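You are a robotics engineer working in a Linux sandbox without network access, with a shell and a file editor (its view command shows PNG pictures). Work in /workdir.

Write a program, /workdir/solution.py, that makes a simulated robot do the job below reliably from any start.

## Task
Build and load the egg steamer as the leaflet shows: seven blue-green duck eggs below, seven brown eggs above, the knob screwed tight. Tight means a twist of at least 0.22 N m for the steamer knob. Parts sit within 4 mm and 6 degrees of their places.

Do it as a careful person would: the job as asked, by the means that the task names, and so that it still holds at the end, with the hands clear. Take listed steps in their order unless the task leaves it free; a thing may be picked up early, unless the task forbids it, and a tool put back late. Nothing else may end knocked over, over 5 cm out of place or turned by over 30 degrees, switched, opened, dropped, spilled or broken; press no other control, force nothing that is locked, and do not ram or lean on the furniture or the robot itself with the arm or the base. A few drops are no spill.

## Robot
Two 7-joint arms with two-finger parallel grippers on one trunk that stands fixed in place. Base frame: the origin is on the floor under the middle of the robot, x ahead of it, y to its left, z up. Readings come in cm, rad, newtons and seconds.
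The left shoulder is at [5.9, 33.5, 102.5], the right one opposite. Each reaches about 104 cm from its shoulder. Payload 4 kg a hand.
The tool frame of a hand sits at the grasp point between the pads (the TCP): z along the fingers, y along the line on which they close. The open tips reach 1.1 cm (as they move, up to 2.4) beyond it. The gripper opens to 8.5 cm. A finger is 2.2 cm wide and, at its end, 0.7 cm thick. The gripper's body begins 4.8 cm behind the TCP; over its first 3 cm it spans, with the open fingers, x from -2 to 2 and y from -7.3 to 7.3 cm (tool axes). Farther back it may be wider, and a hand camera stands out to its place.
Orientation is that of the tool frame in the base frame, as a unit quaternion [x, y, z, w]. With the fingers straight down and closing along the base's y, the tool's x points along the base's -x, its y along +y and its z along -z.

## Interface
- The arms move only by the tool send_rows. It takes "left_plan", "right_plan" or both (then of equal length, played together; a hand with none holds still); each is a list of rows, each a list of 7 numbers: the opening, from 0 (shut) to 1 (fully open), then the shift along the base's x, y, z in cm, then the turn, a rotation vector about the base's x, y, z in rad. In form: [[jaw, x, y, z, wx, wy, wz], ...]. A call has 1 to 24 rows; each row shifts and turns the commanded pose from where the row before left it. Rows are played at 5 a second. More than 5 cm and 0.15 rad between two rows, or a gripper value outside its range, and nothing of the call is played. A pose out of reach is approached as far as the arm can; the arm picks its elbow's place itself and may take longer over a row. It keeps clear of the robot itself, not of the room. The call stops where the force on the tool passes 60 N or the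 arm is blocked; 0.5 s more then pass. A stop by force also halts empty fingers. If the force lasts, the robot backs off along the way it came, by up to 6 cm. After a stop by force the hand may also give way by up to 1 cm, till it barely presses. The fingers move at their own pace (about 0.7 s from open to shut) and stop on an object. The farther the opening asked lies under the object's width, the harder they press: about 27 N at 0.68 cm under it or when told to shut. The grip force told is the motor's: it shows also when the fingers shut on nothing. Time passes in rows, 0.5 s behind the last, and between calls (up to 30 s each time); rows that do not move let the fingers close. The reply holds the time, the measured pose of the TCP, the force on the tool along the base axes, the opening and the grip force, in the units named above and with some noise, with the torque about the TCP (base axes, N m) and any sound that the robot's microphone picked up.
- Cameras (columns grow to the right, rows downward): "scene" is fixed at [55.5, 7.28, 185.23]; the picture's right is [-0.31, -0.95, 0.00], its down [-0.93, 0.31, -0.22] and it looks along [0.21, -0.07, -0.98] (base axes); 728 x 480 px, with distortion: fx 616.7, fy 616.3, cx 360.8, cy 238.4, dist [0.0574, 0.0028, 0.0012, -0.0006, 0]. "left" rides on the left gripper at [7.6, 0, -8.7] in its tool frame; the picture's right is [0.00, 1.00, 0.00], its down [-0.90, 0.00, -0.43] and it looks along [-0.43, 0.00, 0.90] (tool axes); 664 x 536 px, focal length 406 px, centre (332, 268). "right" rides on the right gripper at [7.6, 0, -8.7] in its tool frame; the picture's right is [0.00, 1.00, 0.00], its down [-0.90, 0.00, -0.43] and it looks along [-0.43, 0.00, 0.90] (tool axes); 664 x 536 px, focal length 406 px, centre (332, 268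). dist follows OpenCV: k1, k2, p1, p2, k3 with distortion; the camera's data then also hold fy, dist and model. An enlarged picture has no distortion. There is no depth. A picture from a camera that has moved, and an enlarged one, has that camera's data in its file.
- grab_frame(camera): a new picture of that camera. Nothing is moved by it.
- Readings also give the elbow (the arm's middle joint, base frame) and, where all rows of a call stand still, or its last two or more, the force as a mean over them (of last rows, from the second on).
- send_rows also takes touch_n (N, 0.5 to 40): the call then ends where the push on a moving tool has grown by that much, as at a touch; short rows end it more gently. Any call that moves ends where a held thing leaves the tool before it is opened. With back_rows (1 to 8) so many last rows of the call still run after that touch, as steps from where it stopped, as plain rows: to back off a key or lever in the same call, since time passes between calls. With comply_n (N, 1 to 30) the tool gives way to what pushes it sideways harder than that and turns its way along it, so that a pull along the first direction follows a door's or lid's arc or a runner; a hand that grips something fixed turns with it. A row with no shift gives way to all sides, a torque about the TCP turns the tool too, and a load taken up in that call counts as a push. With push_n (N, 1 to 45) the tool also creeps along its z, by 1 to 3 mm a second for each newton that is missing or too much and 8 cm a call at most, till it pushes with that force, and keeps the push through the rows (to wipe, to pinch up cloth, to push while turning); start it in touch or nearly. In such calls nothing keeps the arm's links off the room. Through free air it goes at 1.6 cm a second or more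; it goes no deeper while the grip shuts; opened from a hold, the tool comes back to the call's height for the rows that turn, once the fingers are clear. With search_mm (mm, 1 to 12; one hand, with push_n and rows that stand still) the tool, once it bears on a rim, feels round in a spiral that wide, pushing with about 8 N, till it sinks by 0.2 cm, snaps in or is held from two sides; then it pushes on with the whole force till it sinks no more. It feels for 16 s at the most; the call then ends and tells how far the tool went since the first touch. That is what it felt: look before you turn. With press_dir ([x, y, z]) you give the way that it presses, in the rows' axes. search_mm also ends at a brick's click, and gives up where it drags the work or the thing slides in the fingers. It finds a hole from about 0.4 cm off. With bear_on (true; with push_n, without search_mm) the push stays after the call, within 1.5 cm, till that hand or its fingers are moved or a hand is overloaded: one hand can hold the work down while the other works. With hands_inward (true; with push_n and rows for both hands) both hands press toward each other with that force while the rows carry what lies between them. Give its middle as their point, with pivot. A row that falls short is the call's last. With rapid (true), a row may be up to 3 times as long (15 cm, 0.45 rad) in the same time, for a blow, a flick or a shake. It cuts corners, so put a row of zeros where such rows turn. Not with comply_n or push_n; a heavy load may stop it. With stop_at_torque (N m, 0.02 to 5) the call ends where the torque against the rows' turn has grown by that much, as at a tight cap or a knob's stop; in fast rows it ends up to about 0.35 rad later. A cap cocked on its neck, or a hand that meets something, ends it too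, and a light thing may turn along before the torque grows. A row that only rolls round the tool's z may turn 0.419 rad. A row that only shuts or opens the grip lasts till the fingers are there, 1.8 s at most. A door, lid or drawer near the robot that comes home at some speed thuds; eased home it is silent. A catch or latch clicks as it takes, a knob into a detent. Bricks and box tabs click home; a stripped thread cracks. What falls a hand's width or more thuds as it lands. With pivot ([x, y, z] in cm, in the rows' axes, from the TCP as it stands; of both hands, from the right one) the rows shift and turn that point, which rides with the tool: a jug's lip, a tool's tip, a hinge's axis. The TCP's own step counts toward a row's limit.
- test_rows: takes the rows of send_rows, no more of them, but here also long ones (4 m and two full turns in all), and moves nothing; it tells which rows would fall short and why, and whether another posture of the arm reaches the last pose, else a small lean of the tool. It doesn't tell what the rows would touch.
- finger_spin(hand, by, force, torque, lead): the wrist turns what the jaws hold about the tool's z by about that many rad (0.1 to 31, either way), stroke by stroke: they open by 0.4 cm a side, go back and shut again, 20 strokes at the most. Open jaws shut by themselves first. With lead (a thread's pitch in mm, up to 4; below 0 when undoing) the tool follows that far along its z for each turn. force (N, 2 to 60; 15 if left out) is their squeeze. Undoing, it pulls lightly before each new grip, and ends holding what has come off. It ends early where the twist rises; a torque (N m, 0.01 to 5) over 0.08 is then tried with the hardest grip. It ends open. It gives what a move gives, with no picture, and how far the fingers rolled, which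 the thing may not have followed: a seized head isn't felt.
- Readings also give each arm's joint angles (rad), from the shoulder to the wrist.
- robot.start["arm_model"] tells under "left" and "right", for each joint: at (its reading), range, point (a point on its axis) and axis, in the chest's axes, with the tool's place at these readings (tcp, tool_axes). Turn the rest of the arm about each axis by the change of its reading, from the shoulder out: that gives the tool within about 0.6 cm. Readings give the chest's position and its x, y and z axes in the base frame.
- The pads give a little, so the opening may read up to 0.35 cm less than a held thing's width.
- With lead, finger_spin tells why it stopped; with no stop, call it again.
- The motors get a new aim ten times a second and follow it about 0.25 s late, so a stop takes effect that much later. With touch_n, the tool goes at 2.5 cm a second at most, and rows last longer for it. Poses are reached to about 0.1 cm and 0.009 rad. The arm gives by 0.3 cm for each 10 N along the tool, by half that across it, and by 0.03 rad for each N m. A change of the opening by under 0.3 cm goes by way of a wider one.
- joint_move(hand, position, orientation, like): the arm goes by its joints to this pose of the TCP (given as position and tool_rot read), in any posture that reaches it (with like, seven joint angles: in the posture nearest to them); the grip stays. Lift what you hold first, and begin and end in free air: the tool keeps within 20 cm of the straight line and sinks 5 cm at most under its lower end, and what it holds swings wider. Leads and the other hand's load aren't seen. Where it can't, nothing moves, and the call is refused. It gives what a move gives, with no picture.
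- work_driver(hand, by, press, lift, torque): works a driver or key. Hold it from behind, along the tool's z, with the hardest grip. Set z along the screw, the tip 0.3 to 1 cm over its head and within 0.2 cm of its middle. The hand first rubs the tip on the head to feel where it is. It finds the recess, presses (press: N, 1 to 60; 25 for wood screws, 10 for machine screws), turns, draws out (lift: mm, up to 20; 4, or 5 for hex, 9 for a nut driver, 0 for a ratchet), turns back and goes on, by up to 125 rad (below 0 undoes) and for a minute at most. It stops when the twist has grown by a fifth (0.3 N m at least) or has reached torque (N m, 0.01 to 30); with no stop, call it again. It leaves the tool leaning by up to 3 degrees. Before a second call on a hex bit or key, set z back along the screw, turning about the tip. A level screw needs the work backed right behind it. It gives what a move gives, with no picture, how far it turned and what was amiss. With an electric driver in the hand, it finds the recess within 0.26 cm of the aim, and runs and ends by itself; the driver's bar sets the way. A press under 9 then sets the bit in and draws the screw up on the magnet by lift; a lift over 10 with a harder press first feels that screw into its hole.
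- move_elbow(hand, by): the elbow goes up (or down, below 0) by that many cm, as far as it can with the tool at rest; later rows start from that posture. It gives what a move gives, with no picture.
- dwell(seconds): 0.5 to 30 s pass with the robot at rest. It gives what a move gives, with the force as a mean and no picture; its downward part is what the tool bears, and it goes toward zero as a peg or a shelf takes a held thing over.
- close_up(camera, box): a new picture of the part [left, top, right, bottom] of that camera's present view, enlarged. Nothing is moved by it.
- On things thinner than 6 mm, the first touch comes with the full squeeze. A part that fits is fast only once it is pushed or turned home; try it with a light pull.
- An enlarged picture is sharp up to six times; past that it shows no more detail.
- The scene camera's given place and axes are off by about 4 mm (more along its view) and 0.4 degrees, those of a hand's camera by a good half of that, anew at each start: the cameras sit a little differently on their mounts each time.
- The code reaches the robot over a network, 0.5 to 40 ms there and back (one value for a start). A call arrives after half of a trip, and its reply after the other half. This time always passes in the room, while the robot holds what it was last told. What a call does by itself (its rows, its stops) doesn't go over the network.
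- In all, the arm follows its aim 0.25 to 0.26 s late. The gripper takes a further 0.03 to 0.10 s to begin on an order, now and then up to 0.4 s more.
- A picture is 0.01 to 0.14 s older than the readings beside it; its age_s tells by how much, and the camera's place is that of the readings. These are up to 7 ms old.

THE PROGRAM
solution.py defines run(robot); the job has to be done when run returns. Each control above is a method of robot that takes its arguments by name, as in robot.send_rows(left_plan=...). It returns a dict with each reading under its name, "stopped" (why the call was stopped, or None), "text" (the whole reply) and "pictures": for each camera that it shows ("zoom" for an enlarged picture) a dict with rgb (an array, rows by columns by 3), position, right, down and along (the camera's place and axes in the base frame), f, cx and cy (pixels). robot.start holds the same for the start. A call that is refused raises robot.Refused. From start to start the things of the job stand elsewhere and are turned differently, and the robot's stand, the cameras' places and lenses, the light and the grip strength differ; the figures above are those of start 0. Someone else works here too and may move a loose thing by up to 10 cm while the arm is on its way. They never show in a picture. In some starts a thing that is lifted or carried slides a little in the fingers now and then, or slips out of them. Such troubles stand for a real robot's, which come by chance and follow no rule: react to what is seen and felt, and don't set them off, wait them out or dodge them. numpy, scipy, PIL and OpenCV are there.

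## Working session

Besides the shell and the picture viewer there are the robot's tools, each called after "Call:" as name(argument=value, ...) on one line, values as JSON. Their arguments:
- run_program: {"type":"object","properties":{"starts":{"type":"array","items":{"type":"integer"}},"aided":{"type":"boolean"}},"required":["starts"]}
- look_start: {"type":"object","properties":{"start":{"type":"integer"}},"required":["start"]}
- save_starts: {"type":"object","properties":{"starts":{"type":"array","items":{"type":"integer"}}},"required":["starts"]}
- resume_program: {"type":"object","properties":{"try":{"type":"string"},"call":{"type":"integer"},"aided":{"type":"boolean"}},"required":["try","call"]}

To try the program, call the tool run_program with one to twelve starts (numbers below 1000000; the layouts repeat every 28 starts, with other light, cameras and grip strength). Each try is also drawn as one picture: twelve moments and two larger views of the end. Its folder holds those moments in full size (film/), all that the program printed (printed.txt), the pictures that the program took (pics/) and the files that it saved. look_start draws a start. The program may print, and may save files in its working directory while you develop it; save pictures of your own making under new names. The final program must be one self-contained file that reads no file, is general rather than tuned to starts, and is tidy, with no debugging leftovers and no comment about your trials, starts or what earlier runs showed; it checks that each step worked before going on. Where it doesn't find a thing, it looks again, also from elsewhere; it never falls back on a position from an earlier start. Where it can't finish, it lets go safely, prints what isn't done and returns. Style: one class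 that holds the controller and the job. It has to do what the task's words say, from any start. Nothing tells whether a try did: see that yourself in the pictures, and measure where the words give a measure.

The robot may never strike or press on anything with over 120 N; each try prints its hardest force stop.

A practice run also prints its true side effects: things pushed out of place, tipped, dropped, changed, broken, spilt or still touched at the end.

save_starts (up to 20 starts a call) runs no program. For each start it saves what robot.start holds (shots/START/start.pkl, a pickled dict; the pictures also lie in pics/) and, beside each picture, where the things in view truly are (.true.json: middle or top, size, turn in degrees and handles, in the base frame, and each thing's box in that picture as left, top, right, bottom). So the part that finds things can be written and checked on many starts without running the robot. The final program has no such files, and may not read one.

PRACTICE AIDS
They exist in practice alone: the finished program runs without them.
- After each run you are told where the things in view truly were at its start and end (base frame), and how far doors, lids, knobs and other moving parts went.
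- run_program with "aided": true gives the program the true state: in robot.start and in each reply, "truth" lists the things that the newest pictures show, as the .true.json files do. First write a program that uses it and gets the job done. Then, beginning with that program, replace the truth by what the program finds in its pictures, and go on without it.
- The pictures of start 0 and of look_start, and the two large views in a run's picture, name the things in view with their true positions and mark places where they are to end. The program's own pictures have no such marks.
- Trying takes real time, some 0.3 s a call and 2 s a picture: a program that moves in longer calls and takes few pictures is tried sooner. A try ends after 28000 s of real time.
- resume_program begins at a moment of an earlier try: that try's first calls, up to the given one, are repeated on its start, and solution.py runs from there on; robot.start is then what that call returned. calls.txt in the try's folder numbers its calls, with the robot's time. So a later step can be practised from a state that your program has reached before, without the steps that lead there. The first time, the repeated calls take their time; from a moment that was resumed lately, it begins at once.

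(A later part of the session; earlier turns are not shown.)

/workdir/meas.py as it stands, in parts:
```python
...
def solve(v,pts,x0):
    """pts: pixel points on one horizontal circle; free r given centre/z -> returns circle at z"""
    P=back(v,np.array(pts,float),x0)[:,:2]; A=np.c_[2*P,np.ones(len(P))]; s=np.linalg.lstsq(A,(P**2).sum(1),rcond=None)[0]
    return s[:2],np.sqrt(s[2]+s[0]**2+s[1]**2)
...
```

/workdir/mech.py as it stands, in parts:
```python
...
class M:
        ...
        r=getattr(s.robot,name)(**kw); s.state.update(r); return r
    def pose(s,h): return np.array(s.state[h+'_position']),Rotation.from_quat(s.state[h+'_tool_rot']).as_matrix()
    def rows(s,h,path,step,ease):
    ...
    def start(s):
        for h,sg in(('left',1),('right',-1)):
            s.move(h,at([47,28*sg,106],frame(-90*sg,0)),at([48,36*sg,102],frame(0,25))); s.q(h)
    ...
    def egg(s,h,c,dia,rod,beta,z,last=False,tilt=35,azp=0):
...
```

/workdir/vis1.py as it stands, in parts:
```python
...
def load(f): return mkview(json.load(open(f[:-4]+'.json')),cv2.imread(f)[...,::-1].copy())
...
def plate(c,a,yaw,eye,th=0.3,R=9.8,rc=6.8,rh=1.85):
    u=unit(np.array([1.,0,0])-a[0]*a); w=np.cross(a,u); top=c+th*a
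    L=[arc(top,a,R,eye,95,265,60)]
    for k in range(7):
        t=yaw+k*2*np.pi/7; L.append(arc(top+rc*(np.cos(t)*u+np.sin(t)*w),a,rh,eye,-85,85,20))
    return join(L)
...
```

View /workdir/tmp/a.png

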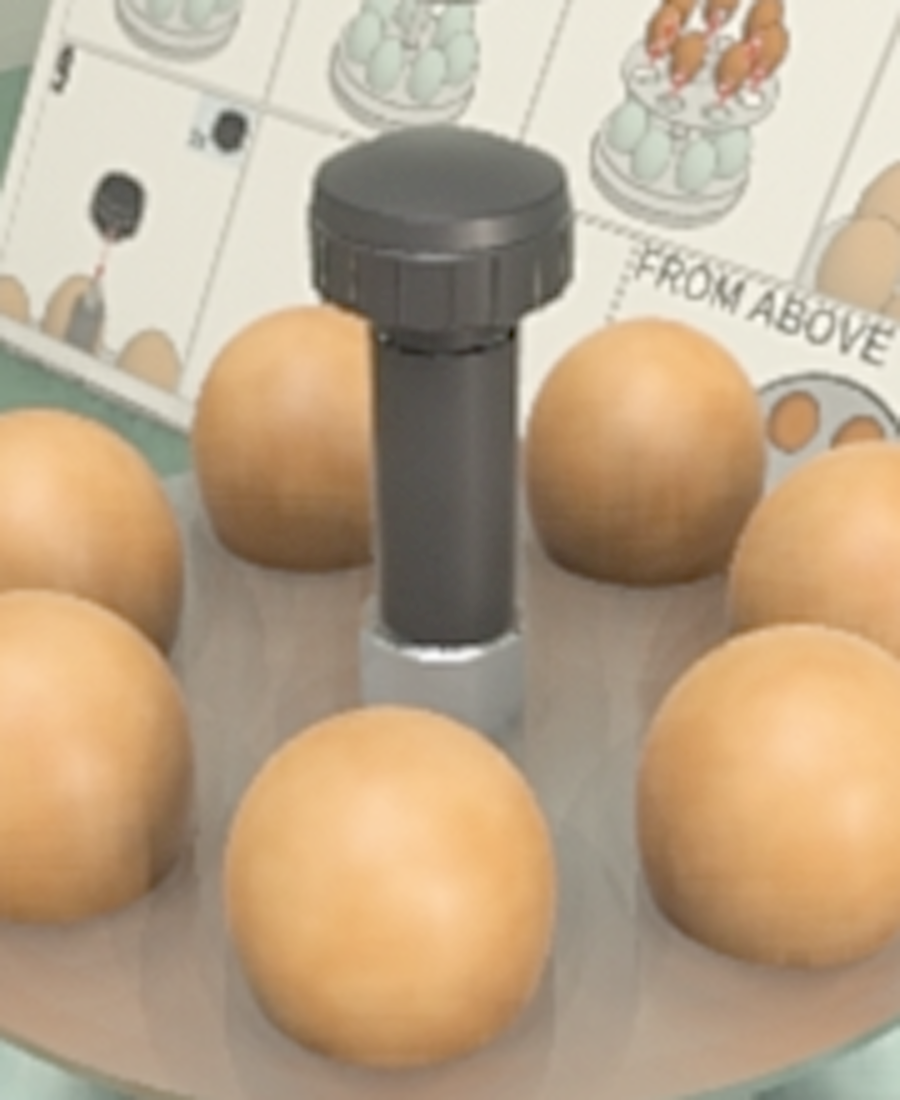

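```bash
cd /workdir; mkdir -p src; cat > src/a_geometry.py <<'EOF'
"""Builds and loads the egg steamer with two arms.

Lengths are in cm and angles in degrees, unless a name says otherwise. A pose is a pair
(position, rotation matrix). A thing has a middle and a frame whose z is its axis.
"""
from itertools import product
from types import SimpleNamespace

import cv2
import numpy as np
from scipy.optimize import linear_sum_assignment
from scipy.spatial.transform import Rotation

SIDES = {'left': 1, 'right': -1}
UP = np.array([0., 0., 1.])
UPRIGHT = np.eye(3)

# Radius and height of the round things; half length, half width and height of the flat ones.
ROUND = {'foot': (10.25, 1.4), 'rod': (.39, 18.3), 'plate': (9.75, 2.),
         'short spacer': (.94, 2.2), 'long spacer': (.94, 5.5), 'sleeve': (1.08, 4.45),
         'knob': (1.77, 2.3), 'duck egg': (2.34, 6.), 'hen egg': (2.17, 5.6),
         'unknown': (2., 6.3)}
FLAT = {'red tray': (12.6, 6., 2.4), 'blue tray': (12.6, 6., 2.4), 'board': (10.5, 2.5, .8)}
METAL_PARTS = ('short spacer', 'long spacer')
SMALL_PARTS = METAL_PARTS + ('sleeve', 'knob')
TABLE_HEIGHT = 74.
FOOT_FLOOR = .8
PLATE_THICKNESS, HUB_RADIUS, HOLE_RADIUS, HOLE_CIRCLE, HOLE_ANGLE = .3, 1.29, 1.86, 6.75, 360 / 7
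THREAD_PITCH = .125
# Height of an egg's middle over the table when it is in its tray, and over a plate that bears it.
EGG_IN_TRAY = {'duck egg': 3.83, 'hen egg': 3.45}
EGG_IN_PLATE = {'duck egg': 1.44, 'hen egg': 1.03}
EGG_WAIST = .35

# Colours as log(green / red) and log(green / blue): the table's, and the others' less the table's.
TABLE_COLOUR = (.2, .2)
COLOURS = {'table': (0, 0), 'grey': (-.2, -.12), 'duck egg': (-.07, -.1), 'brown': (-.58, .32),
           'red tray': (-.88, .07), 'blue tray': (.03, -.52)}
MAP_STEP = .25
MAP = np.stack(np.meshgrid(np.arange(42, 116, MAP_STEP), np.arange(-68, 68, MAP_STEP),
                           indexing='ij'), -1)

# How freely a fit may shift a thing along x, y, z (cm) and turn it about them (rad).
RESTING = np.array([1, 1, .005, .001, .001, .2])
ROCKING = np.array([1, 1, .03, .04, .04, .2])
IN_HAND = np.array([.15, .15, .25, .03, .03, .03])
MOUNTING = np.array([.4, .4, .4, .008, .008, .008])

WRIST_BACK, UPPER_ARM, FOREARM = 31., 42.1, 31.4
OPEN = 8.5


# ---------------------------------------------------------------- geometry

def unit(v):
    return v / np.maximum(np.linalg.norm(v, axis=-1, keepdims=True), 1e-9)


def turn(vector):
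    return Rotation.from_rotvec(vector).as_matrix()


def turn_between(start, end):
    return Rotation.from_matrix(end @ start.T).as_rotvec()


def spin(angle):
    return turn(np.radians(angle) * UP)


def heading(angle):
    return np.array([np.cos(np.radians(angle)), np.sin(np.radians(angle)), 0.])


def bearing(v):
    return np.degrees(np.arctan2(v[1], v[0]))


def wrap(angle, period=360.):
    return (angle + period / 2) % period - period / 2


def apart(a, b):
    """Level distance between two points."""
    return np.hypot(a[0] - b[0], a[1] - b[1])


def tool_frame(azimuth, tilt, roll=0.):
    """Fingers leaning by tilt from straight down towards azimuth, with the camera on top."""
    return Rotation.from_euler('ZYX', [azimuth, -tilt, 180 + roll], degrees=True).as_matrix()


def tool_angles(rotation):
    return Rotation.from_matrix(rotation * [1, -1, -1]).as_euler('ZYX', degrees=True) * [1, -1, 1]


def backed(pose, distance):
    return pose[0] - distance * pose[1][:, 2], pose[1]


def raised(pose, height):
    return pose[0] + height * UP, pose[1]


def swung(pose, pivot, angle):
    return pivot + spin(angle) @ (pose[0] - pivot), spin(angle) @ pose[1]


# ---------------------------------------------------------------- things

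def make_thing(kind, middle, frame=UPRIGHT):
    size = ROUND.get(kind) or FLAT[kind]
    return SimpleNamespace(kind=kind, middle=np.array(middle, float), frame=frame,
                           radius=size[0], height=size[-1], eggs={}, score=0.)


def changed(original, **changes):
    return SimpleNamespace(**{**vars(original), **changes})


def moved(thing, x):
    return changed(thing, middle=thing.middle + x[:3], frame=turn(x[3:]) @ thing.frame)


def along(thing, height):
    """The point of a thing's axis at that height over its middle."""
    return thing.middle + height * thing.frame[:, 2]


def is_lying(thing):
    return abs(thing.frame[2, 2]) < .7


def hole(plate, index):
    return (along(plate, PLATE_THICKNESS - plate.height / 2)
            + HOLE_CIRCLE * plate.frame @ heading(index * HOLE_ANGLE))


def egg_in(plate, index, kind):
    middle = hole(plate, index) + EGG_IN_PLATE[kind] * plate.frame[:, 2]
    return make_thing(kind, middle, plate.frame)


def eggs_of(plate):
    return [egg_in(plate, index, kind) for index, kind in plate.eggs.items()]


def solids(thing):
    """A thing as cylinders and boxes: (middle, half sizes, rounding of the edges)."""
    half = thing.height / 2
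    if thing.kind == 'plate':
        return [(along(thing, PLATE_THICKNESS / 2 - half), (thing.radius, PLATE_THICKNESS / 2), 0),
                (thing.middle, (HUB_RADIUS, half), 0)]
    if thing.kind == 'foot':
        rim = [(thing.middle + 9.9 * heading(a), (.5, half), 0) for a in range(90, 271, 15)]
        return [(along(thing, FOOT_FLOOR / 2 - half), (thing.radius, FOOT_FLOOR / 2), 0), *rim]
    if thing.kind in FLAT:
        pegs = [(along(thing, .95) + x * thing.frame[:, 0], (.35, .55), 0)
                for x in (-7.5, -2.5, 2.5, 7.5) if thing.kind == 'board']
        return [(thing.middle, (*FLAT[thing.kind][:2], half), 0), *pegs]
    return [(thing.middle, (thing.radius, half), thing.radius if thing.kind in EGG_IN_TRAY else 0)]


def gaps(balls, thing):
    """Distance of each ball (x, y, z, radius) from a thing."""
    result = np.inf
    for middle, sizes, rounding in solids(thing):
        local = np.abs((balls[..., :3] - middle) @ thing.frame)
        if len(sizes) == 2:
            local = np.stack([np.hypot(local[..., 0], local[..., 1]), local[..., 2]], -1)
        beyond = local - sizes + rounding
        result = np.minimum(result, np.linalg.norm(np.maximum(beyond, 0), axis=-1)
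                            + np.minimum(beyond.max(-1), 0) - rounding)
    return result - balls[..., 3]


def chain(start, end, radius, count):
    return np.c_[np.linspace(start, end, count), np.full(count, radius)]


def balls_of(thing):
    """Balls (x, y, z, radius) that roughly fill a round thing."""
    if thing.kind == 'plate':
        spots = np.array([[x, y, -.3] for x, y in product(np.arange(-9, 9.1, 1.2), repeat=2)
                          if np.hypot(x, y) < 9.2])
        return np.c_[thing.middle + spots @ thing.frame.T, np.full(len(spots), .7)]
    span = max(thing.height / 2 - thing.radius, 0)
    return chain(along(thing, -span), along(thing, span), thing.radius,
                 2 + int(2 * span / thing.radius))


def finger_tip(width):
    return np.sqrt(5.7 ** 2 - (width / 2 - .5) ** 2) - 3.3


def hand_balls(width):
    """Balls that cover the gripper, its camera and the wrist, in the tool frame."""
    y, z = width / 2, finger_tip(width)
    links = [((y + .35, z - .35), (y + .35, z - 3.4), .38, 6, (-.75, 0, .75)),
             ((y + .9, z - 1.05), (y + .9, z - 3.75), .42, 5, (-.35, .35)),
             ((1.3, -7.9), (y + .8, z - 4.3), .7, 6, (-1.3, 0, 1.3)),
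             ((y + 1.7, z - 4.6), (y + 2.6, z - 5.1), .8, 2, (-.7, .7)),
             ((y + 2.6, z - 5.1), (6.3, -7.8), .9, 4, (-.6, .6)),
             ((5.2, -8.4), (4, -8.6), 1.2, 2, (0,)),
             ((0, -6.9), (2, -8.6), 2.2, 2, (0,)),
             ((.5, -9.8), (.5, -11.3), 1.9, 2, (-3.9,)),
             ((0, -15.5), (2.5, -15.5), 2.4, 2, (6,))]
    return np.vstack([chain((x, side * a[0], a[1]), (x, side * b[0], b[1]), radius, count)
                      for a, b, radius, count, xs in links for x in xs for side in (1, -1)]
                     + [chain((0, 0, -17), (0, 0, -WRIST_BACK), 5, 5),
                        [[0, 0, -13.5, 4.3], [8.2, 0, -10, 2.1], [5.5, 0, -12, .9]]])


def at_poses(balls, poses):
    """Balls given in the tool frame, at each of the poses."""
    return np.vstack([np.c_[p + balls[:, :3] @ r.T, balls[:, 3]] for p, r in poses])


def grip_width(thing):
    return 2 * (HUB_RADIUS if thing.kind == 'plate' else thing.radius)


def gripped(thing, tilt, depth):
    """The thing in the tool frame, held with its axis at tilt to the fingers.

    The pads' leading corners reach past its axis by depth, and their lower corners stay
    above whatever it will come to rest on.
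    """
    sine, cosine = np.sin(np.radians(tilt)), np.cos(np.radians(tilt))
    axis, forward = np.array([sine, 0, -cosine]), np.array([cosine, 0, sine])
    slant = np.clip(depth * (cosine / max(sine, .01) - sine / cosine) / 2, -1, .9)
    pinch = [1.1, 0, finger_tip(grip_width(thing))] - depth * forward + slant * axis
    if thing.kind in EGG_IN_TRAY:
        level = thing.height / 2 + EGG_WAIST
    else:
        floor = PLATE_THICKNESS if thing.kind == 'plate' else 0
        level = max(thing.height - 1.2, floor + .2 + 2.2 * sine + slant)
    return changed(thing, middle=pinch - (level - thing.height / 2) * axis,
                   frame=np.c_[forward, np.cross(axis, forward), axis])


def holding_pose(hold, middle, forward, axis=UP):
    """The tool's pose that brings a held thing to middle and axis, leaning towards forward."""
    own_axis = hold.frame[:, 2]
    own_forward = unit(np.cross(own_axis, [0, 1, 0]))
    forward = unit(forward - (forward @ axis) * axis)
    rotation = (np.c_[forward, np.cross(axis, forward), axis]
                @ np.c_[own_forward, np.cross(own_axis, own_forward), own_axis].T)
    return middle - rotation @ hold.middle, rotation


def in_room(hold, pose):
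    return changed(hold, middle=pose[0] + pose[1] @ hold.middle, frame=pose[1] @ hold.frame)


def in_tool(thing, pose):
    return changed(thing, middle=(thing.middle - pose[0]) @ pose[1], frame=pose[1].T @ thing.frame)


EOF
cat > src/b_vision.py <<'EOF'
# ---------------------------------------------------------------- outlines
# An outline is an array of points, each with its tangent and a flag for being in sight.

def circle(middle, axis, radius, eye, count, facing=(-2, 2)):
    """facing bounds the cosine between a visible point's radius and the way to the eye."""
    near = unit(eye - middle - ((eye - middle) @ axis) * axis + [1e-6, 2e-6, 0])
    angle = np.linspace(0, 2 * np.pi, count, endpoint=False)[:, None]
    spoke = np.cos(angle) * near + np.sin(angle) * np.cross(axis, near)
    seen = (facing[0] < np.cos(angle)) & (np.cos(angle) < facing[1])
    return np.hstack([middle + radius * spoke, np.cross(axis, spoke), seen])


def flanks(thing, radius, low, high, eye, count, seen=True):
    axis = thing.frame[:, 2]
    across = eye - thing.middle - ((eye - thing.middle) @ axis) * axis
    near, cosine = unit(across), min(radius / (np.linalg.norm(across) + 1e-9), 1)
    side = np.sqrt(1 - cosine ** 2) * np.cross(axis, near)
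    spine = np.linspace(along(thing, low), along(thing, high), count + 2)[1:-1]
    points = np.vstack([spine + radius * (cosine * near + sign * side) for sign in (1, -1)])
    return np.c_[points, np.tile([*axis, seen and cosine < .8], (2 * count, 1))]


def drum(thing, radius, low, high, eye, top_radius=None, bore=None):
    """Outline of a cylinder, with the mouth of its bore."""
    axis = thing.frame[:, 2]
    across = np.linalg.norm(np.cross(eye - thing.middle, axis))
    slope = unit(eye - thing.middle) @ axis
    count = 2 + int(3.5 * (high - low) * np.sqrt(1 - min(thing.slope ** 2, 1)))
    parts = [flanks(thing, radius, low, high, eye, count)]
    for height, sign, rim in ((high, 1, top_radius or radius), (low, -1, radius)):
        middle = along(thing, height)
        faces = sign * unit(eye - middle) @ axis > .12
        parts.append(circle(middle, axis, rim, eye, 32, (-2 if faces else rim / across + .15, 2)))
        if bore:
            parts.append(circle(middle, axis, bore, eye, 18, (-2 if sign * slope > .3 else 2, 2)))
    return np.vstack(parts)


def egg_outline(egg, eye):
    axis = egg.frame[:, 2]
    level = -np.cos(np.linspace(0, np.pi, 41))
    radii = .99 * egg.radius * np.sqrt(1 - level ** 2) * (1 + .13 * level)
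    heights = level * egg.height / 2
    slopes = np.arctan2(-np.gradient(radii), np.gradient(heights))
    ring = circle(egg.middle, unit(egg.middle - eye), 1, egg.middle + [.1, 1, 0], 48)
    normals = ring[:, :3] - egg.middle
    for _ in range(3):
        slope = np.arcsin(np.clip(normals @ axis, -1, 1))
        points = (egg.middle + np.outer(np.interp(slope, slopes, heights), axis)
                  + np.interp(slope, slopes, radii)[:, None]
                  * unit(normals - np.outer(normals @ axis, axis)))
        rays = unit(points - eye)
        normals = unit(normals - (normals * rays).sum(1, keepdims=True) * rays)
    return np.c_[points, np.cross(normals, rays), ring[:, 6]]


def outline(thing, eye):
    axis, half = thing.frame[:, 2], thing.height / 2
    if thing.kind in EGG_IN_TRAY:
        return egg_outline(thing, eye)
    if thing.kind in FLAT:
        corners = np.array([[1, 1, 0], [-1, 1, 0], [-1, -1, 0], [1, -1, 0]]) * FLAT[thing.kind]
        corners = along(thing, half) + corners @ thing.frame.T
        return np.vstack([np.c_[np.linspace(a, b, 18)[1:-1], np.tile([*unit(b - a), 1], (16, 1))]
                          for a, b in zip(corners, np.roll(corners, 1, 0))])
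    if thing.kind == 'foot':
        return circle(along(thing, half), axis, thing.radius, eye, 90)
    if thing.kind == 'rod':
        return np.vstack([circle(along(thing, half), axis, .29, eye, 20),
                          flanks(thing, thing.radius, half - 1.3, half - .25, eye, 6)])
    if thing.kind == 'plate':
        rim = circle(along(thing, PLATE_THICKNESS - half), axis, thing.radius, eye, 90)
        return np.vstack([rim] + [egg_outline(egg, eye)[::2] for egg in eggs_of(thing)]
                         + [circle(hole(thing, k), axis, HOLE_RADIUS, eye, 30, (-.5, 2))
                            for k in range(7) if k not in thing.eggs])
    if thing.kind == 'knob':
        from_side = unit(eye - thing.middle) @ axis < .3
        return np.vstack([drum(thing, thing.radius, .5 - half, half - .28, eye, top_radius=1.68),
                          flanks(thing, 1., -half, .5 - half, eye, 3, from_side)])
    return drum(thing, thing.radius - .02, -half, half, eye, bore=.49)


# ---------------------------------------------------------------- pictures

def make_view(picture, blockers=np.zeros((0, 4))):
    axes = np.c_[picture['right'], picture['down'], picture['along']]
    rgb = picture['rgb'].astype('f4')
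    return SimpleNamespace(
        rgb=rgb, shade=cv2.GaussianBlur(np.log(rgb + 25), (0, 0), .8), fields={},
        eye=np.array(picture['position'], float), axes=Rotation.from_matrix(axes).as_matrix(),
        focus=picture['f'], centre=np.array([picture['cx'], picture['cy']]) - .5,
        size=np.array(rgb.shape[1::-1]), blockers=blockers)


def remounted(view, x):
    return changed(view, eye=view.eye + view.axes @ x[:3], axes=view.axes @ turn(x[3:]))


def project(view, points):
    local = (points - view.eye) @ view.axes
    return view.centre + view.focus * local[..., :2] / np.maximum(local[..., 2:], .5)


def at_height(view, point, height):
    """Where the line of sight through a point passes that height."""
    return view.eye + (point - view.eye) * (height - view.eye[2]) / (point[2] - view.eye[2])


def pixels_per_cm(view, point):
    return view.focus / max((point - view.eye) @ view.axes[:, 2], 1)


def hidden(eye, points, balls):
    """Which of the points have one of the balls between them and the eye."""
    middles = balls[:, :3] - eye
    distances = np.linalg.norm(middles, axis=1)
    ahead = unit(points - eye) @ middles.T
    return ((distances ** 2 - ahead ** 2 < (balls[:, 3] + .08) ** 2) & (ahead > 0)
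            & (ahead < np.linalg.norm(points - eye, axis=1)[:, None])
            & (distances > balls[:, 3] + 1)).any(1)


def in_sight(view, points):
    pixels = project(view, points)
    framed = ((pixels > 3) & (pixels < view.size - 4)).all(1)
    return framed & ~hidden(view.eye, points, view.blockers)


def sample(image, pixels):
    pixels = pixels.astype('f4')
    return cv2.remap(image, pixels[..., 0], pixels[..., 1], cv2.INTER_LINEAR,
                     borderMode=cv2.BORDER_REPLICATE)


def traced(view, thing):
    """A thing's outline in a view: its points, their pixels, tangents there and visibility."""
    line = outline(thing, view.eye)
    points = line[:, :3]
    pixels = project(view, points)
    tangents = unit(project(view, points + .01 * line[:, 3:6]) - pixels)
    return points, pixels, tangents, (line[:, 6] > 0) & in_sight(view, points)


def edge_field(view, blur):
    """Per pixel, twice the direction of the edge as a complex number of length up to 1."""
    blur = round(max(blur, .8), 1)
    if blur not in view.fields:
        smooth = cv2.GaussianBlur(view.shade, (0, 0), blur)
        slope = np.gradient(smooth, axis=1) + 1j * np.gradient(smooth, axis=0)
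        weak = .04 / np.hypot(blur, .8)
        field = (slope ** 2).sum(2) / ((np.abs(slope) ** 2).sum(2) + weak ** 2)
        view.fields[blur] = np.pad(field[1:-1, 1:-1], 1)
    return view.fields[blur]


def agreement(view, thing, blur, shifts=np.zeros((1, 3))):
    """How well the picture's edges follow the outline, from -1 to 1, for each shift of it."""
    points, _, tangents, seen = traced(view, thing)
    if seen.sum() < 8:
        return np.zeros(len(shifts))
    field = edge_field(view, blur * pixels_per_cm(view, thing.middle))
    pixels = np.rint(np.clip(project(view, points[seen] + shifts[:, None]), 0, view.size - 1))
    found = field[pixels[..., 1].astype(int), pixels[..., 0].astype(int)]
    return -(found * (tangents[seen, 0] - 1j * tangents[seen, 1]) ** 2).real.mean(1)


def nearest_edges(view, thing, reach):
    """For each point of an outline: the edge beside it, its normal per cm, and a weight."""
    _, pixels, tangents, seen = traced(view, thing)
    normals = tangents[:, ::-1] * [1, -1]
    scale = pixels_per_cm(view, thing.middle)
    reach = max(reach * scale, 1.5)
    steps = np.arange(-np.ceil(reach) - 2, np.ceil(reach) + 2.1, .5)
    across = pixels[:, None] + steps[:, None] * normals[:, None]
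    profile = sum(sample(view.shade, across + k * tangents[:, None]) for k in (-1.5, 0, 1.5)) / 3
    slope = np.linalg.norm(profile[:, 2:] - profile[:, :-2], axis=2)
    before, here, after, steps = slope[:, :-2], slope[:, 1:-1], slope[:, 2:], steps[2:-2]
    merit = np.sqrt(here) * (here >= np.maximum(before, after)) * np.exp(-(steps / reach) ** 2 / 2)
    best = np.arange(len(merit)), merit.argmax(1)
    before, here, after = before[best], here[best], after[best]
    offset = steps[best[1]] + np.clip(
        (before - after) / np.minimum(before - 2 * here + after, -1e-9), -1, 1) / 4
    weights = seen * here ** 2 / (here ** 2 + .02 ** 2) * min(scale / 20, 1) ** 2
    return pixels + offset[:, None] * normals, normals / scale, weights


def fit(scene, freedom, reaches):
    """The parameters x for which the outlines of scene(x), pairs of view and thing, fit best."""
    x = np.zeros(len(freedom))
    for reach in reaches:
        edges, normals, weights = map(np.concatenate, zip(
            *(nearest_edges(view, thing, reach) for view, thing in scene(x))))

        def misfit(trial):
            pixels = np.vstack([project(view, outline(thing, view.eye)[:, :3])
                                for view, thing in scene(trial)])
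            return ((pixels - edges) * normals).sum(1)

        error = misfit(x)
        slopes = np.array([misfit(x + 1e-4 * e) - error for e in np.eye(len(x))]).T / 1e-4
        step = np.zeros(len(x))
        for _ in range(6):
            trust = weights / (1 + ((error + slopes @ step) / (reach / 3)) ** 2) / .08 ** 2
            step = -np.linalg.solve((slopes.T * trust) @ slopes + np.diag(freedom ** -2.),
                                    slopes.T @ (trust * error) + x / freedom ** 2)
        x += step
    return x


def locate(thing, views, span, spins=(0,), freedom=RESTING):
    """The thing where its outline fits the views best within span, with the fit's score."""
    step = max(span / 10, .07)
    grid = np.array([[x, y, 0] for x, y in product(np.arange(-span, span + .01, step), repeat=2)])
    turned = [changed(thing, frame=spin(angle) @ thing.frame) for angle in spins]
    scores = np.array([sum(agreement(view, trial, .8 * step, grid) for view in views)
                       for trial in turned]) - .03 * np.linalg.norm(grid, axis=1) / span
    which, where = np.unravel_index(scores.argmax(), scores.shape)
    rough = changed(turned[which], middle=thing.middle + grid[where])
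    found = moved(rough, fit(lambda x: [(view, moved(rough, x)) for view in views], freedom,
                             [max(2.5 * step, .25), max(1.2 * step, .15), .1]))
    found.score = np.mean([agreement(view, found, .035)[0] for view in views])
    return found


def tints(view, points):
    """Colour (see COLOURS) and log brightness at each point of a grid or list of points."""
    image = cv2.GaussianBlur(np.log(view.rgb + 6), (0, 0), .7)
    red, green, blue = np.moveaxis(sample(image, np.atleast_3d(project(view, points).T).T), -1, 0)
    return np.stack([green - red, green - blue, green], -1)


def disc(radius):
    size = 2 * round(radius / MAP_STEP) + 1
    return cv2.getStructuringElement(cv2.MORPH_ELLIPSE, (size, size))


def patches(mask):
    """The connected patches of a mask over MAP as lists of cells, the largest first."""
    count, labels = cv2.connectedComponents(mask.astype('u1'))
    return sorted((np.argwhere(labels == k) for k in range(1, count)), key=len, reverse=True)


def peaks(values, points, least, spacing):
    """The points of the highest values, no two of them nearer than spacing."""
    values, found = values.copy(), []
    while values.max() > least and len(found) < 20:
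        found.append(points[values.argmax()])
        values[np.linalg.norm(points - found[-1], axis=1) < spacing] = least
    return found


EOF
python3 - <<'EOF'
s=open('/workdir/src/b_vision.py').read()
s=s.replace("""    count = 2 + int(3.5 * (high - low) * np.sqrt(1 - min(thing.slope ** 2, 1)))
    parts = [flanks(thing, radius, low, high, eye, count)]""","""    parts = [flanks(thing, radius, low, high, eye, 2 + int(2.5 * (high - low)))]""")
open('/workdir/src/b_vision.py','w').write(s)
EOF
python3 -c "
import pickle,numpy as np
for s in range(14):
    d=pickle.load(open(f'/workdir/shots/{s}/start.pkl','rb')); print(s,d['left_position'],d['left_tool_rot'],d['left_joint angles'][-1],d['right_position'],d['right_joint angles'][-1],d['chest position'],d['pictures']['left']['f'],d['pictures']['left']['rgb'].shape,d['pictures']['scene']['rgb'].shape)"
```

```text
0 [42.48, 17.58, 106.18] [0.0, 1.0, 0.0, 0.0] 2.573 [43.08, -16.06, 108.68] 2.496 [-0.01, 0.01, 102.48] 406.0 (536, 664, 3) (480, 728, 3)
1 [48.01, 25.46, 99.34] [0.0, 1.0, 0.0, 0.0] 2.679 [51.46, -17.45, 97.89] 2.454 [-0.01, -0.01, 102.47] 406.0 (536, 664, 3) (480, 728, 3)
2 [50.18, 20.86, 100.09] [0.0, 1.0, 0.0, 0.0] 2.564 [44.24, -12.5, 104.55] 2.421 [-0.0, -0.02, 102.48] 406.0 (536, 664, 3) (480, 728, 3)
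3 [49.44, 22.55, 101.92] [0.0, 1.0, 0.0, 0.0] 2.704 [51.02, -18.76, 102.21] 2.505 [0.02, 0.01, 102.47] 406.0 (536, 664, 3) (480, 728, 3)
4 [52.83, 33.72, 101.24] [0.0, 1.0, 0.0, 0.0] 2.585 [53.58, -9.04, 100.5] 2.45 [0.0, 0.02, 102.47] 406.0 (536, 664, 3) (480, 728, 3)
5 [53.52, 32.68, 99.23] [0.0, 1.0, 0.0, 0.001] -2.803 [42.21, -18.29, 108.79] 2.552 [0.01, 0.01, 102.48] 406.0 (536, 664, 3) (480, 728, 3)
6 [50.43, 20.27, 101.79] [0.0, 1.0, 0.0, 0.0] 2.59 [52.0, -15.77, 100.6] 2.487 [0.01, -0.01, 102.49] 406.0 (536, 664, 3) (480, 728, 3)
7 [53.19, 11.2, 98.8] [0.0, 1.0, 0.0, 0.0] 2.475 [46.74, -27.7, 106.58] 2.454 [-0.01, 0.0, 102.48] 406.0 (536, 664, 3) (480, 728, 3)
8 [53.68, 8.45, 101.07] [0.0, 1.0, 0.0, 0.0] 2.464 [49.25, -35.34, 106.75] -2.623 [0.01, -0.0, 102.49] 406.0 (536, 664, 3) (480, 728, 3)
9 [52.02, 15.68, 99.02] [0.0, 1.0, 0.0, 0.0] 2.573 [46.95, -27.41, 107.99] 2.496 [-0.02, -0.01, 102.48] 406.0 (536, 664, 3) (480, 728, 3)
10 [52.31, 14.71, 100.92] [0.0, 1.0, 0.0, 0.002] 2.52 [49.31, -22.79, 104.0] 2.499 [-0.0, -0.0, 102.47] 406.0 (536, 664, 3) (480, 728, 3)
11 [42.33, 17.99, 108.68] [0.0, 1.0, 0.0, 0.0] 2.599 [48.13, -25.22, 100.65] 2.587 [-0.0, 0.01, 102.48] 406.0 (536, 664, 3) (480, 728, 3)
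12 [48.34, 24.81, 103.45] [0.0, 1.0, 0.0, 0.0] 2.831 [50.48, -20.13, 104.83] 2.538 [-0.0, -0.01, 102.48] 406.0 (536, 664, 3) (480, 728, 3)
13 [43.8, 14.03, 106.88] [0.0, 1.0, 0.0, 0.0] 2.45 [48.49, -24.58, 107.27] 2.498 [0.0, 0.0, 102.48] 406.0 (536, 664, 3) (480, 728, 3)
```

```bash
cd /workdir; ls; ls src runs shots; wc -l src/*; cat src/a_geometry.py
```

```text
e1.py
e2.py
e3.py
e4.py
e5.py
lib0.py
meas.py
mech.py
mont.py
off.py
pics
runs
shots
solution.py
src
start0
t1.py
tmp
vis0.py
vis1.py
runs:
002_start0
003_start0
004_start0
005_start0
006_start0
007_start0
008_start0
009_start0
010_start0
011_start0
012_start0

shots:
0
1
10
11
12
13
2
3
4
5
6
7
8
9

src:
a_geometry.py
b_vision.py
  259 src/a_geometry.py
  250 src/b_vision.py
  509 total
"""Builds and loads the egg steamer with two arms.

Lengths are in cm and angles in degrees, unless a name says otherwise. A pose is a pair
(position, rotation matrix). A thing has a middle and a frame whose z is its axis.
"""
from itertools import product
from types import SimpleNamespace

import cv2
import numpy as np
from scipy.optimize import linear_sum_assignment
from scipy.spatial.transform import Rotation

SIDES = {'left': 1, 'right': -1}
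UP = np.array([0., 0., 1.])
UPRIGHT = np.eye(3)

# Radius and height of the round things; half length, half width and height of the flat ones.
ROUND = {'foot': (10.25, 1.4), 'rod': (.39, 18.3), 'plate': (9.75, 2.),
         'short spacer': (.94, 2.2), 'long spacer': (.94, 5.5), 'sleeve': (1.08, 4.45),
         'knob': (1.77, 2.3), 'duck egg': (2.34, 6.), 'hen egg': (2.17, 5.6),
         'unknown': (2., 6.3)}
FLAT = {'red tray': (12.6, 6., 2.4), 'blue tray': (12.6, 6., 2.4), 'board': (10.5, 2.5, .8)}
METAL_PARTS = ('short spacer', 'long spacer')
SMALL_PARTS = METAL_PARTS + ('sleeve', 'knob')
TABLE_HEIGHT = 74.
FOOT_FLOOR = .8
PLATE_THICKNESS, HUB_RADIUS, HOLE_RADIUS, HOLE_CIRCLE, HOLE_ANGLE = .3, 1.29, 1.86, 6.75, 360 / 7
THREAD_PITCH = .125
# Height of an egg's middle over the table when it is in its tray, and over a plate that bears it.
EGG_IN_TRAY = {'duck egg': 3.83, 'hen egg': 3.45}
EGG_IN_PLATE = {'duck egg': 1.44, 'hen egg': 1.03}
EGG_WAIST = .35

# Colours as log(green / red) and log(green / blue): the table's, and the others' less the table's.
TABLE_COLOUR = (.2, .2)
COLOURS = {'table': (0, 0), 'grey': (-.2, -.12), 'duck egg': (-.07, -.1), 'brown': (-.58, .32),
           'red tray': (-.88, .07), 'blue tray': (.03, -.52)}
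MAP_STEP = .25
MAP = np.stack(np.meshgrid(np.arange(42, 116, MAP_STEP), np.arange(-68, 68, MAP_STEP),
                           indexing='ij'), -1)

# How freely a fit may shift a thing along x, y, z (cm) and turn it about them (rad).
RESTING = np.array([1, 1, .005, .001, .001, .2])
ROCKING = np.array([1, 1, .03, .04, .04, .2])
IN_HAND = np.array([.15, .15, .25, .03, .03, .03])
MOUNTING = np.array([.4, .4, .4, .008, .008, .008])

WRIST_BACK, UPPER_ARM, FOREARM = 31., 42.1, 31.4
OPEN = 8.5


# ---------------------------------------------------------------- geometry

def unit(v):
    return v / np.maximum(np.linalg.norm(v, axis=-1, keepdims=True), 1e-9)


def turn(vector):
    return Rotation.from_rotvec(vector).as_matrix()


def turn_between(start, end):
    return Rotation.from_matrix(end @ start.T).as_rotvec()


def spin(angle):
    return turn(np.radians(angle) * UP)


def heading(angle):
    return np.array([np.cos(np.radians(angle)), np.sin(np.radians(angle)), 0.])


def bearing(v):
    return np.degrees(np.arctan2(v[1], v[0]))


def wrap(angle, period=360.):
    return (angle + period / 2) % period - period / 2


def apart(a, b):
    """Level distance between two points."""
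    return np.hypot(a[0] - b[0], a[1] - b[1])


def tool_frame(azimuth, tilt, roll=0.):
    """Fingers leaning by tilt from straight down towards azimuth, with the camera on top."""
    return Rotation.from_euler('ZYX', [azimuth, -tilt, 180 + roll], degrees=True).as_matrix()


def tool_angles(rotation):
    return Rotation.from_matrix(rotation * [1, -1, -1]).as_euler('ZYX', degrees=True) * [1, -1, 1]


def backed(pose, distance):
    return pose[0] - distance * pose[1][:, 2], pose[1]


def raised(pose, height):
    return pose[0] + height * UP, pose[1]


def swung(pose, pivot, angle):
    return pivot + spin(angle) @ (pose[0] - pivot), spin(angle) @ pose[1]


# ---------------------------------------------------------------- things

def make_thing(kind, middle, frame=UPRIGHT):
    size = ROUND.get(kind) or FLAT[kind]
    return SimpleNamespace(kind=kind, middle=np.array(middle, float), frame=frame,
                           radius=size[0], height=size[-1], eggs={}, score=0.)


def changed(original, **changes):
    return SimpleNamespace(**{**vars(original), **changes})


def moved(thing, x):
    return changed(thing, middle=thing.middle + x[:3], frame=turn(x[3:]) @ thing.frame)


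def along(thing, height):
    """The point of a thing's axis at that height over its middle."""
    return thing.middle + height * thing.frame[:, 2]


def is_lying(thing):
    return abs(thing.frame[2, 2]) < .7


def hole(plate, index):
    return (along(plate, PLATE_THICKNESS - plate.height / 2)
            + HOLE_CIRCLE * plate.frame @ heading(index * HOLE_ANGLE))


def egg_in(plate, index, kind):
    middle = hole(plate, index) + EGG_IN_PLATE[kind] * plate.frame[:, 2]
    return make_thing(kind, middle, plate.frame)


def eggs_of(plate):
    return [egg_in(plate, index, kind) for index, kind in plate.eggs.items()]


def solids(thing):
    """A thing as cylinders and boxes: (middle, half sizes, rounding of the edges)."""
    half = thing.height / 2
    if thing.kind == 'plate':
        return [(along(thing, PLATE_THICKNESS / 2 - half), (thing.radius, PLATE_THICKNESS / 2), 0),
                (thing.middle, (HUB_RADIUS, half), 0)]
    if thing.kind == 'foot':
        rim = [(thing.middle + 9.9 * heading(a), (.5, half), 0) for a in range(90, 271, 15)]
        return [(along(thing, FOOT_FLOOR / 2 - half), (thing.radius, FOOT_FLOOR / 2), 0), *rim]
    if thing.kind in FLAT:
        pegs = [(along(thing, .95) + x * thing.frame[:, 0], (.35, .55), 0)
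                for x in (-7.5, -2.5, 2.5, 7.5) if thing.kind == 'board']
        return [(thing.middle, (*FLAT[thing.kind][:2], half), 0), *pegs]
    return [(thing.middle, (thing.radius, half), thing.radius if thing.kind in EGG_IN_TRAY else 0)]


def gaps(balls, thing):
    """Distance of each ball (x, y, z, radius) from a thing."""
    result = np.inf
    for middle, sizes, rounding in solids(thing):
        local = np.abs((balls[..., :3] - middle) @ thing.frame)
        if len(sizes) == 2:
            local = np.stack([np.hypot(local[..., 0], local[..., 1]), local[..., 2]], -1)
        beyond = local - sizes + rounding
        result = np.minimum(result, np.linalg.norm(np.maximum(beyond, 0), axis=-1)
                            + np.minimum(beyond.max(-1), 0) - rounding)
    return result - balls[..., 3]


def chain(start, end, radius, count):
    return np.c_[np.linspace(start, end, count), np.full(count, radius)]


def balls_of(thing):
    """Balls (x, y, z, radius) that roughly fill a round thing."""
    if thing.kind == 'plate':
        spots = np.array([[x, y, -.3] for x, y in product(np.arange(-9, 9.1, 1.2), repeat=2)
                          if np.hypot(x, y) < 9.2])
        return np.c_[thing.middle + spots @ thing.frame.T, np.full(len(spots), .7)]
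    span = max(thing.height / 2 - thing.radius, 0)
    return chain(along(thing, -span), along(thing, span), thing.radius,
                 2 + int(2 * span / thing.radius))


def finger_tip(width):
    return np.sqrt(5.7 ** 2 - (width / 2 - .5) ** 2) - 3.3


def hand_balls(width):
    """Balls that cover the gripper, its camera and the wrist, in the tool frame."""
    y, z = width / 2, finger_tip(width)
    links = [((y + .35, z - .35), (y + .35, z - 3.4), .38, 6, (-.75, 0, .75)),
             ((y + .9, z - 1.05), (y + .9, z - 3.75), .42, 5, (-.35, .35)),
             ((1.3, -7.9), (y + .8, z - 4.3), .7, 6, (-1.3, 0, 1.3)),
             ((y + 1.7, z - 4.6), (y + 2.6, z - 5.1), .8, 2, (-.7, .7)),
             ((y + 2.6, z - 5.1), (6.3, -7.8), .9, 4, (-.6, .6)),
             ((5.2, -8.4), (4, -8.6), 1.2, 2, (0,)),
             ((0, -6.9), (2, -8.6), 2.2, 2, (0,)),
             ((.5, -9.8), (.5, -11.3), 1.9, 2, (-3.9,)),
             ((0, -15.5), (2.5, -15.5), 2.4, 2, (6,))]
    return np.vstack([chain((x, side * a[0], a[1]), (x, side * b[0], b[1]), radius, count)
                      for a, b, radius, count, xs in links for x in xs for side in (1, -1)]
                     + [chain((0, 0, -17), (0, 0, -WRIST_BACK), 5, 5),
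                        [[0, 0, -13.5, 4.3], [8.2, 0, -10, 2.1], [5.5, 0, -12, .9]]])


def at_poses(balls, poses):
    """Balls given in the tool frame, at each of the poses."""
    return np.vstack([np.c_[p + balls[:, :3] @ r.T, balls[:, 3]] for p, r in poses])


def grip_width(thing):
    return 2 * (HUB_RADIUS if thing.kind == 'plate' else thing.radius)


def gripped(thing, tilt, depth):
    """The thing in the tool frame, held with its axis at tilt to the fingers.

    The pads' leading corners reach past its axis by depth, and their lower corners stay
    above whatever it will come to rest on.
    """
    sine, cosine = np.sin(np.radians(tilt)), np.cos(np.radians(tilt))
    axis, forward = np.array([sine, 0, -cosine]), np.array([cosine, 0, sine])
    slant = np.clip(depth * (cosine / max(sine, .01) - sine / cosine) / 2, -1, .9)
    pinch = [1.1, 0, finger_tip(grip_width(thing))] - depth * forward + slant * axis
    if thing.kind in EGG_IN_TRAY:
        level = thing.height / 2 + EGG_WAIST
    else:
        floor = PLATE_THICKNESS if thing.kind == 'plate' else 0
        level = max(thing.height - 1.2, floor + .2 + 2.2 * sine + slant)
    return changed(thing, middle=pinch - (level - thing.height / 2) * axis,
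                   frame=np.c_[forward, np.cross(axis, forward), axis])


def holding_pose(hold, middle, forward, axis=UP):
    """The tool's pose that brings a held thing to middle and axis, leaning towards forward."""
    own_axis = hold.frame[:, 2]
    own_forward = unit(np.cross(own_axis, [0, 1, 0]))
    forward = unit(forward - (forward @ axis) * axis)
    rotation = (np.c_[forward, np.cross(axis, forward), axis]
                @ np.c_[own_forward, np.cross(own_axis, own_forward), own_axis].T)
    return middle - rotation @ hold.middle, rotation


def in_room(hold, pose):
    return changed(hold, middle=pose[0] + pose[1] @ hold.middle, frame=pose[1] @ hold.frame)


def in_tool(thing, pose):
    return changed(thing, middle=(thing.middle - pose[0]) @ pose[1], frame=pose[1].T @ thing.frame)
```

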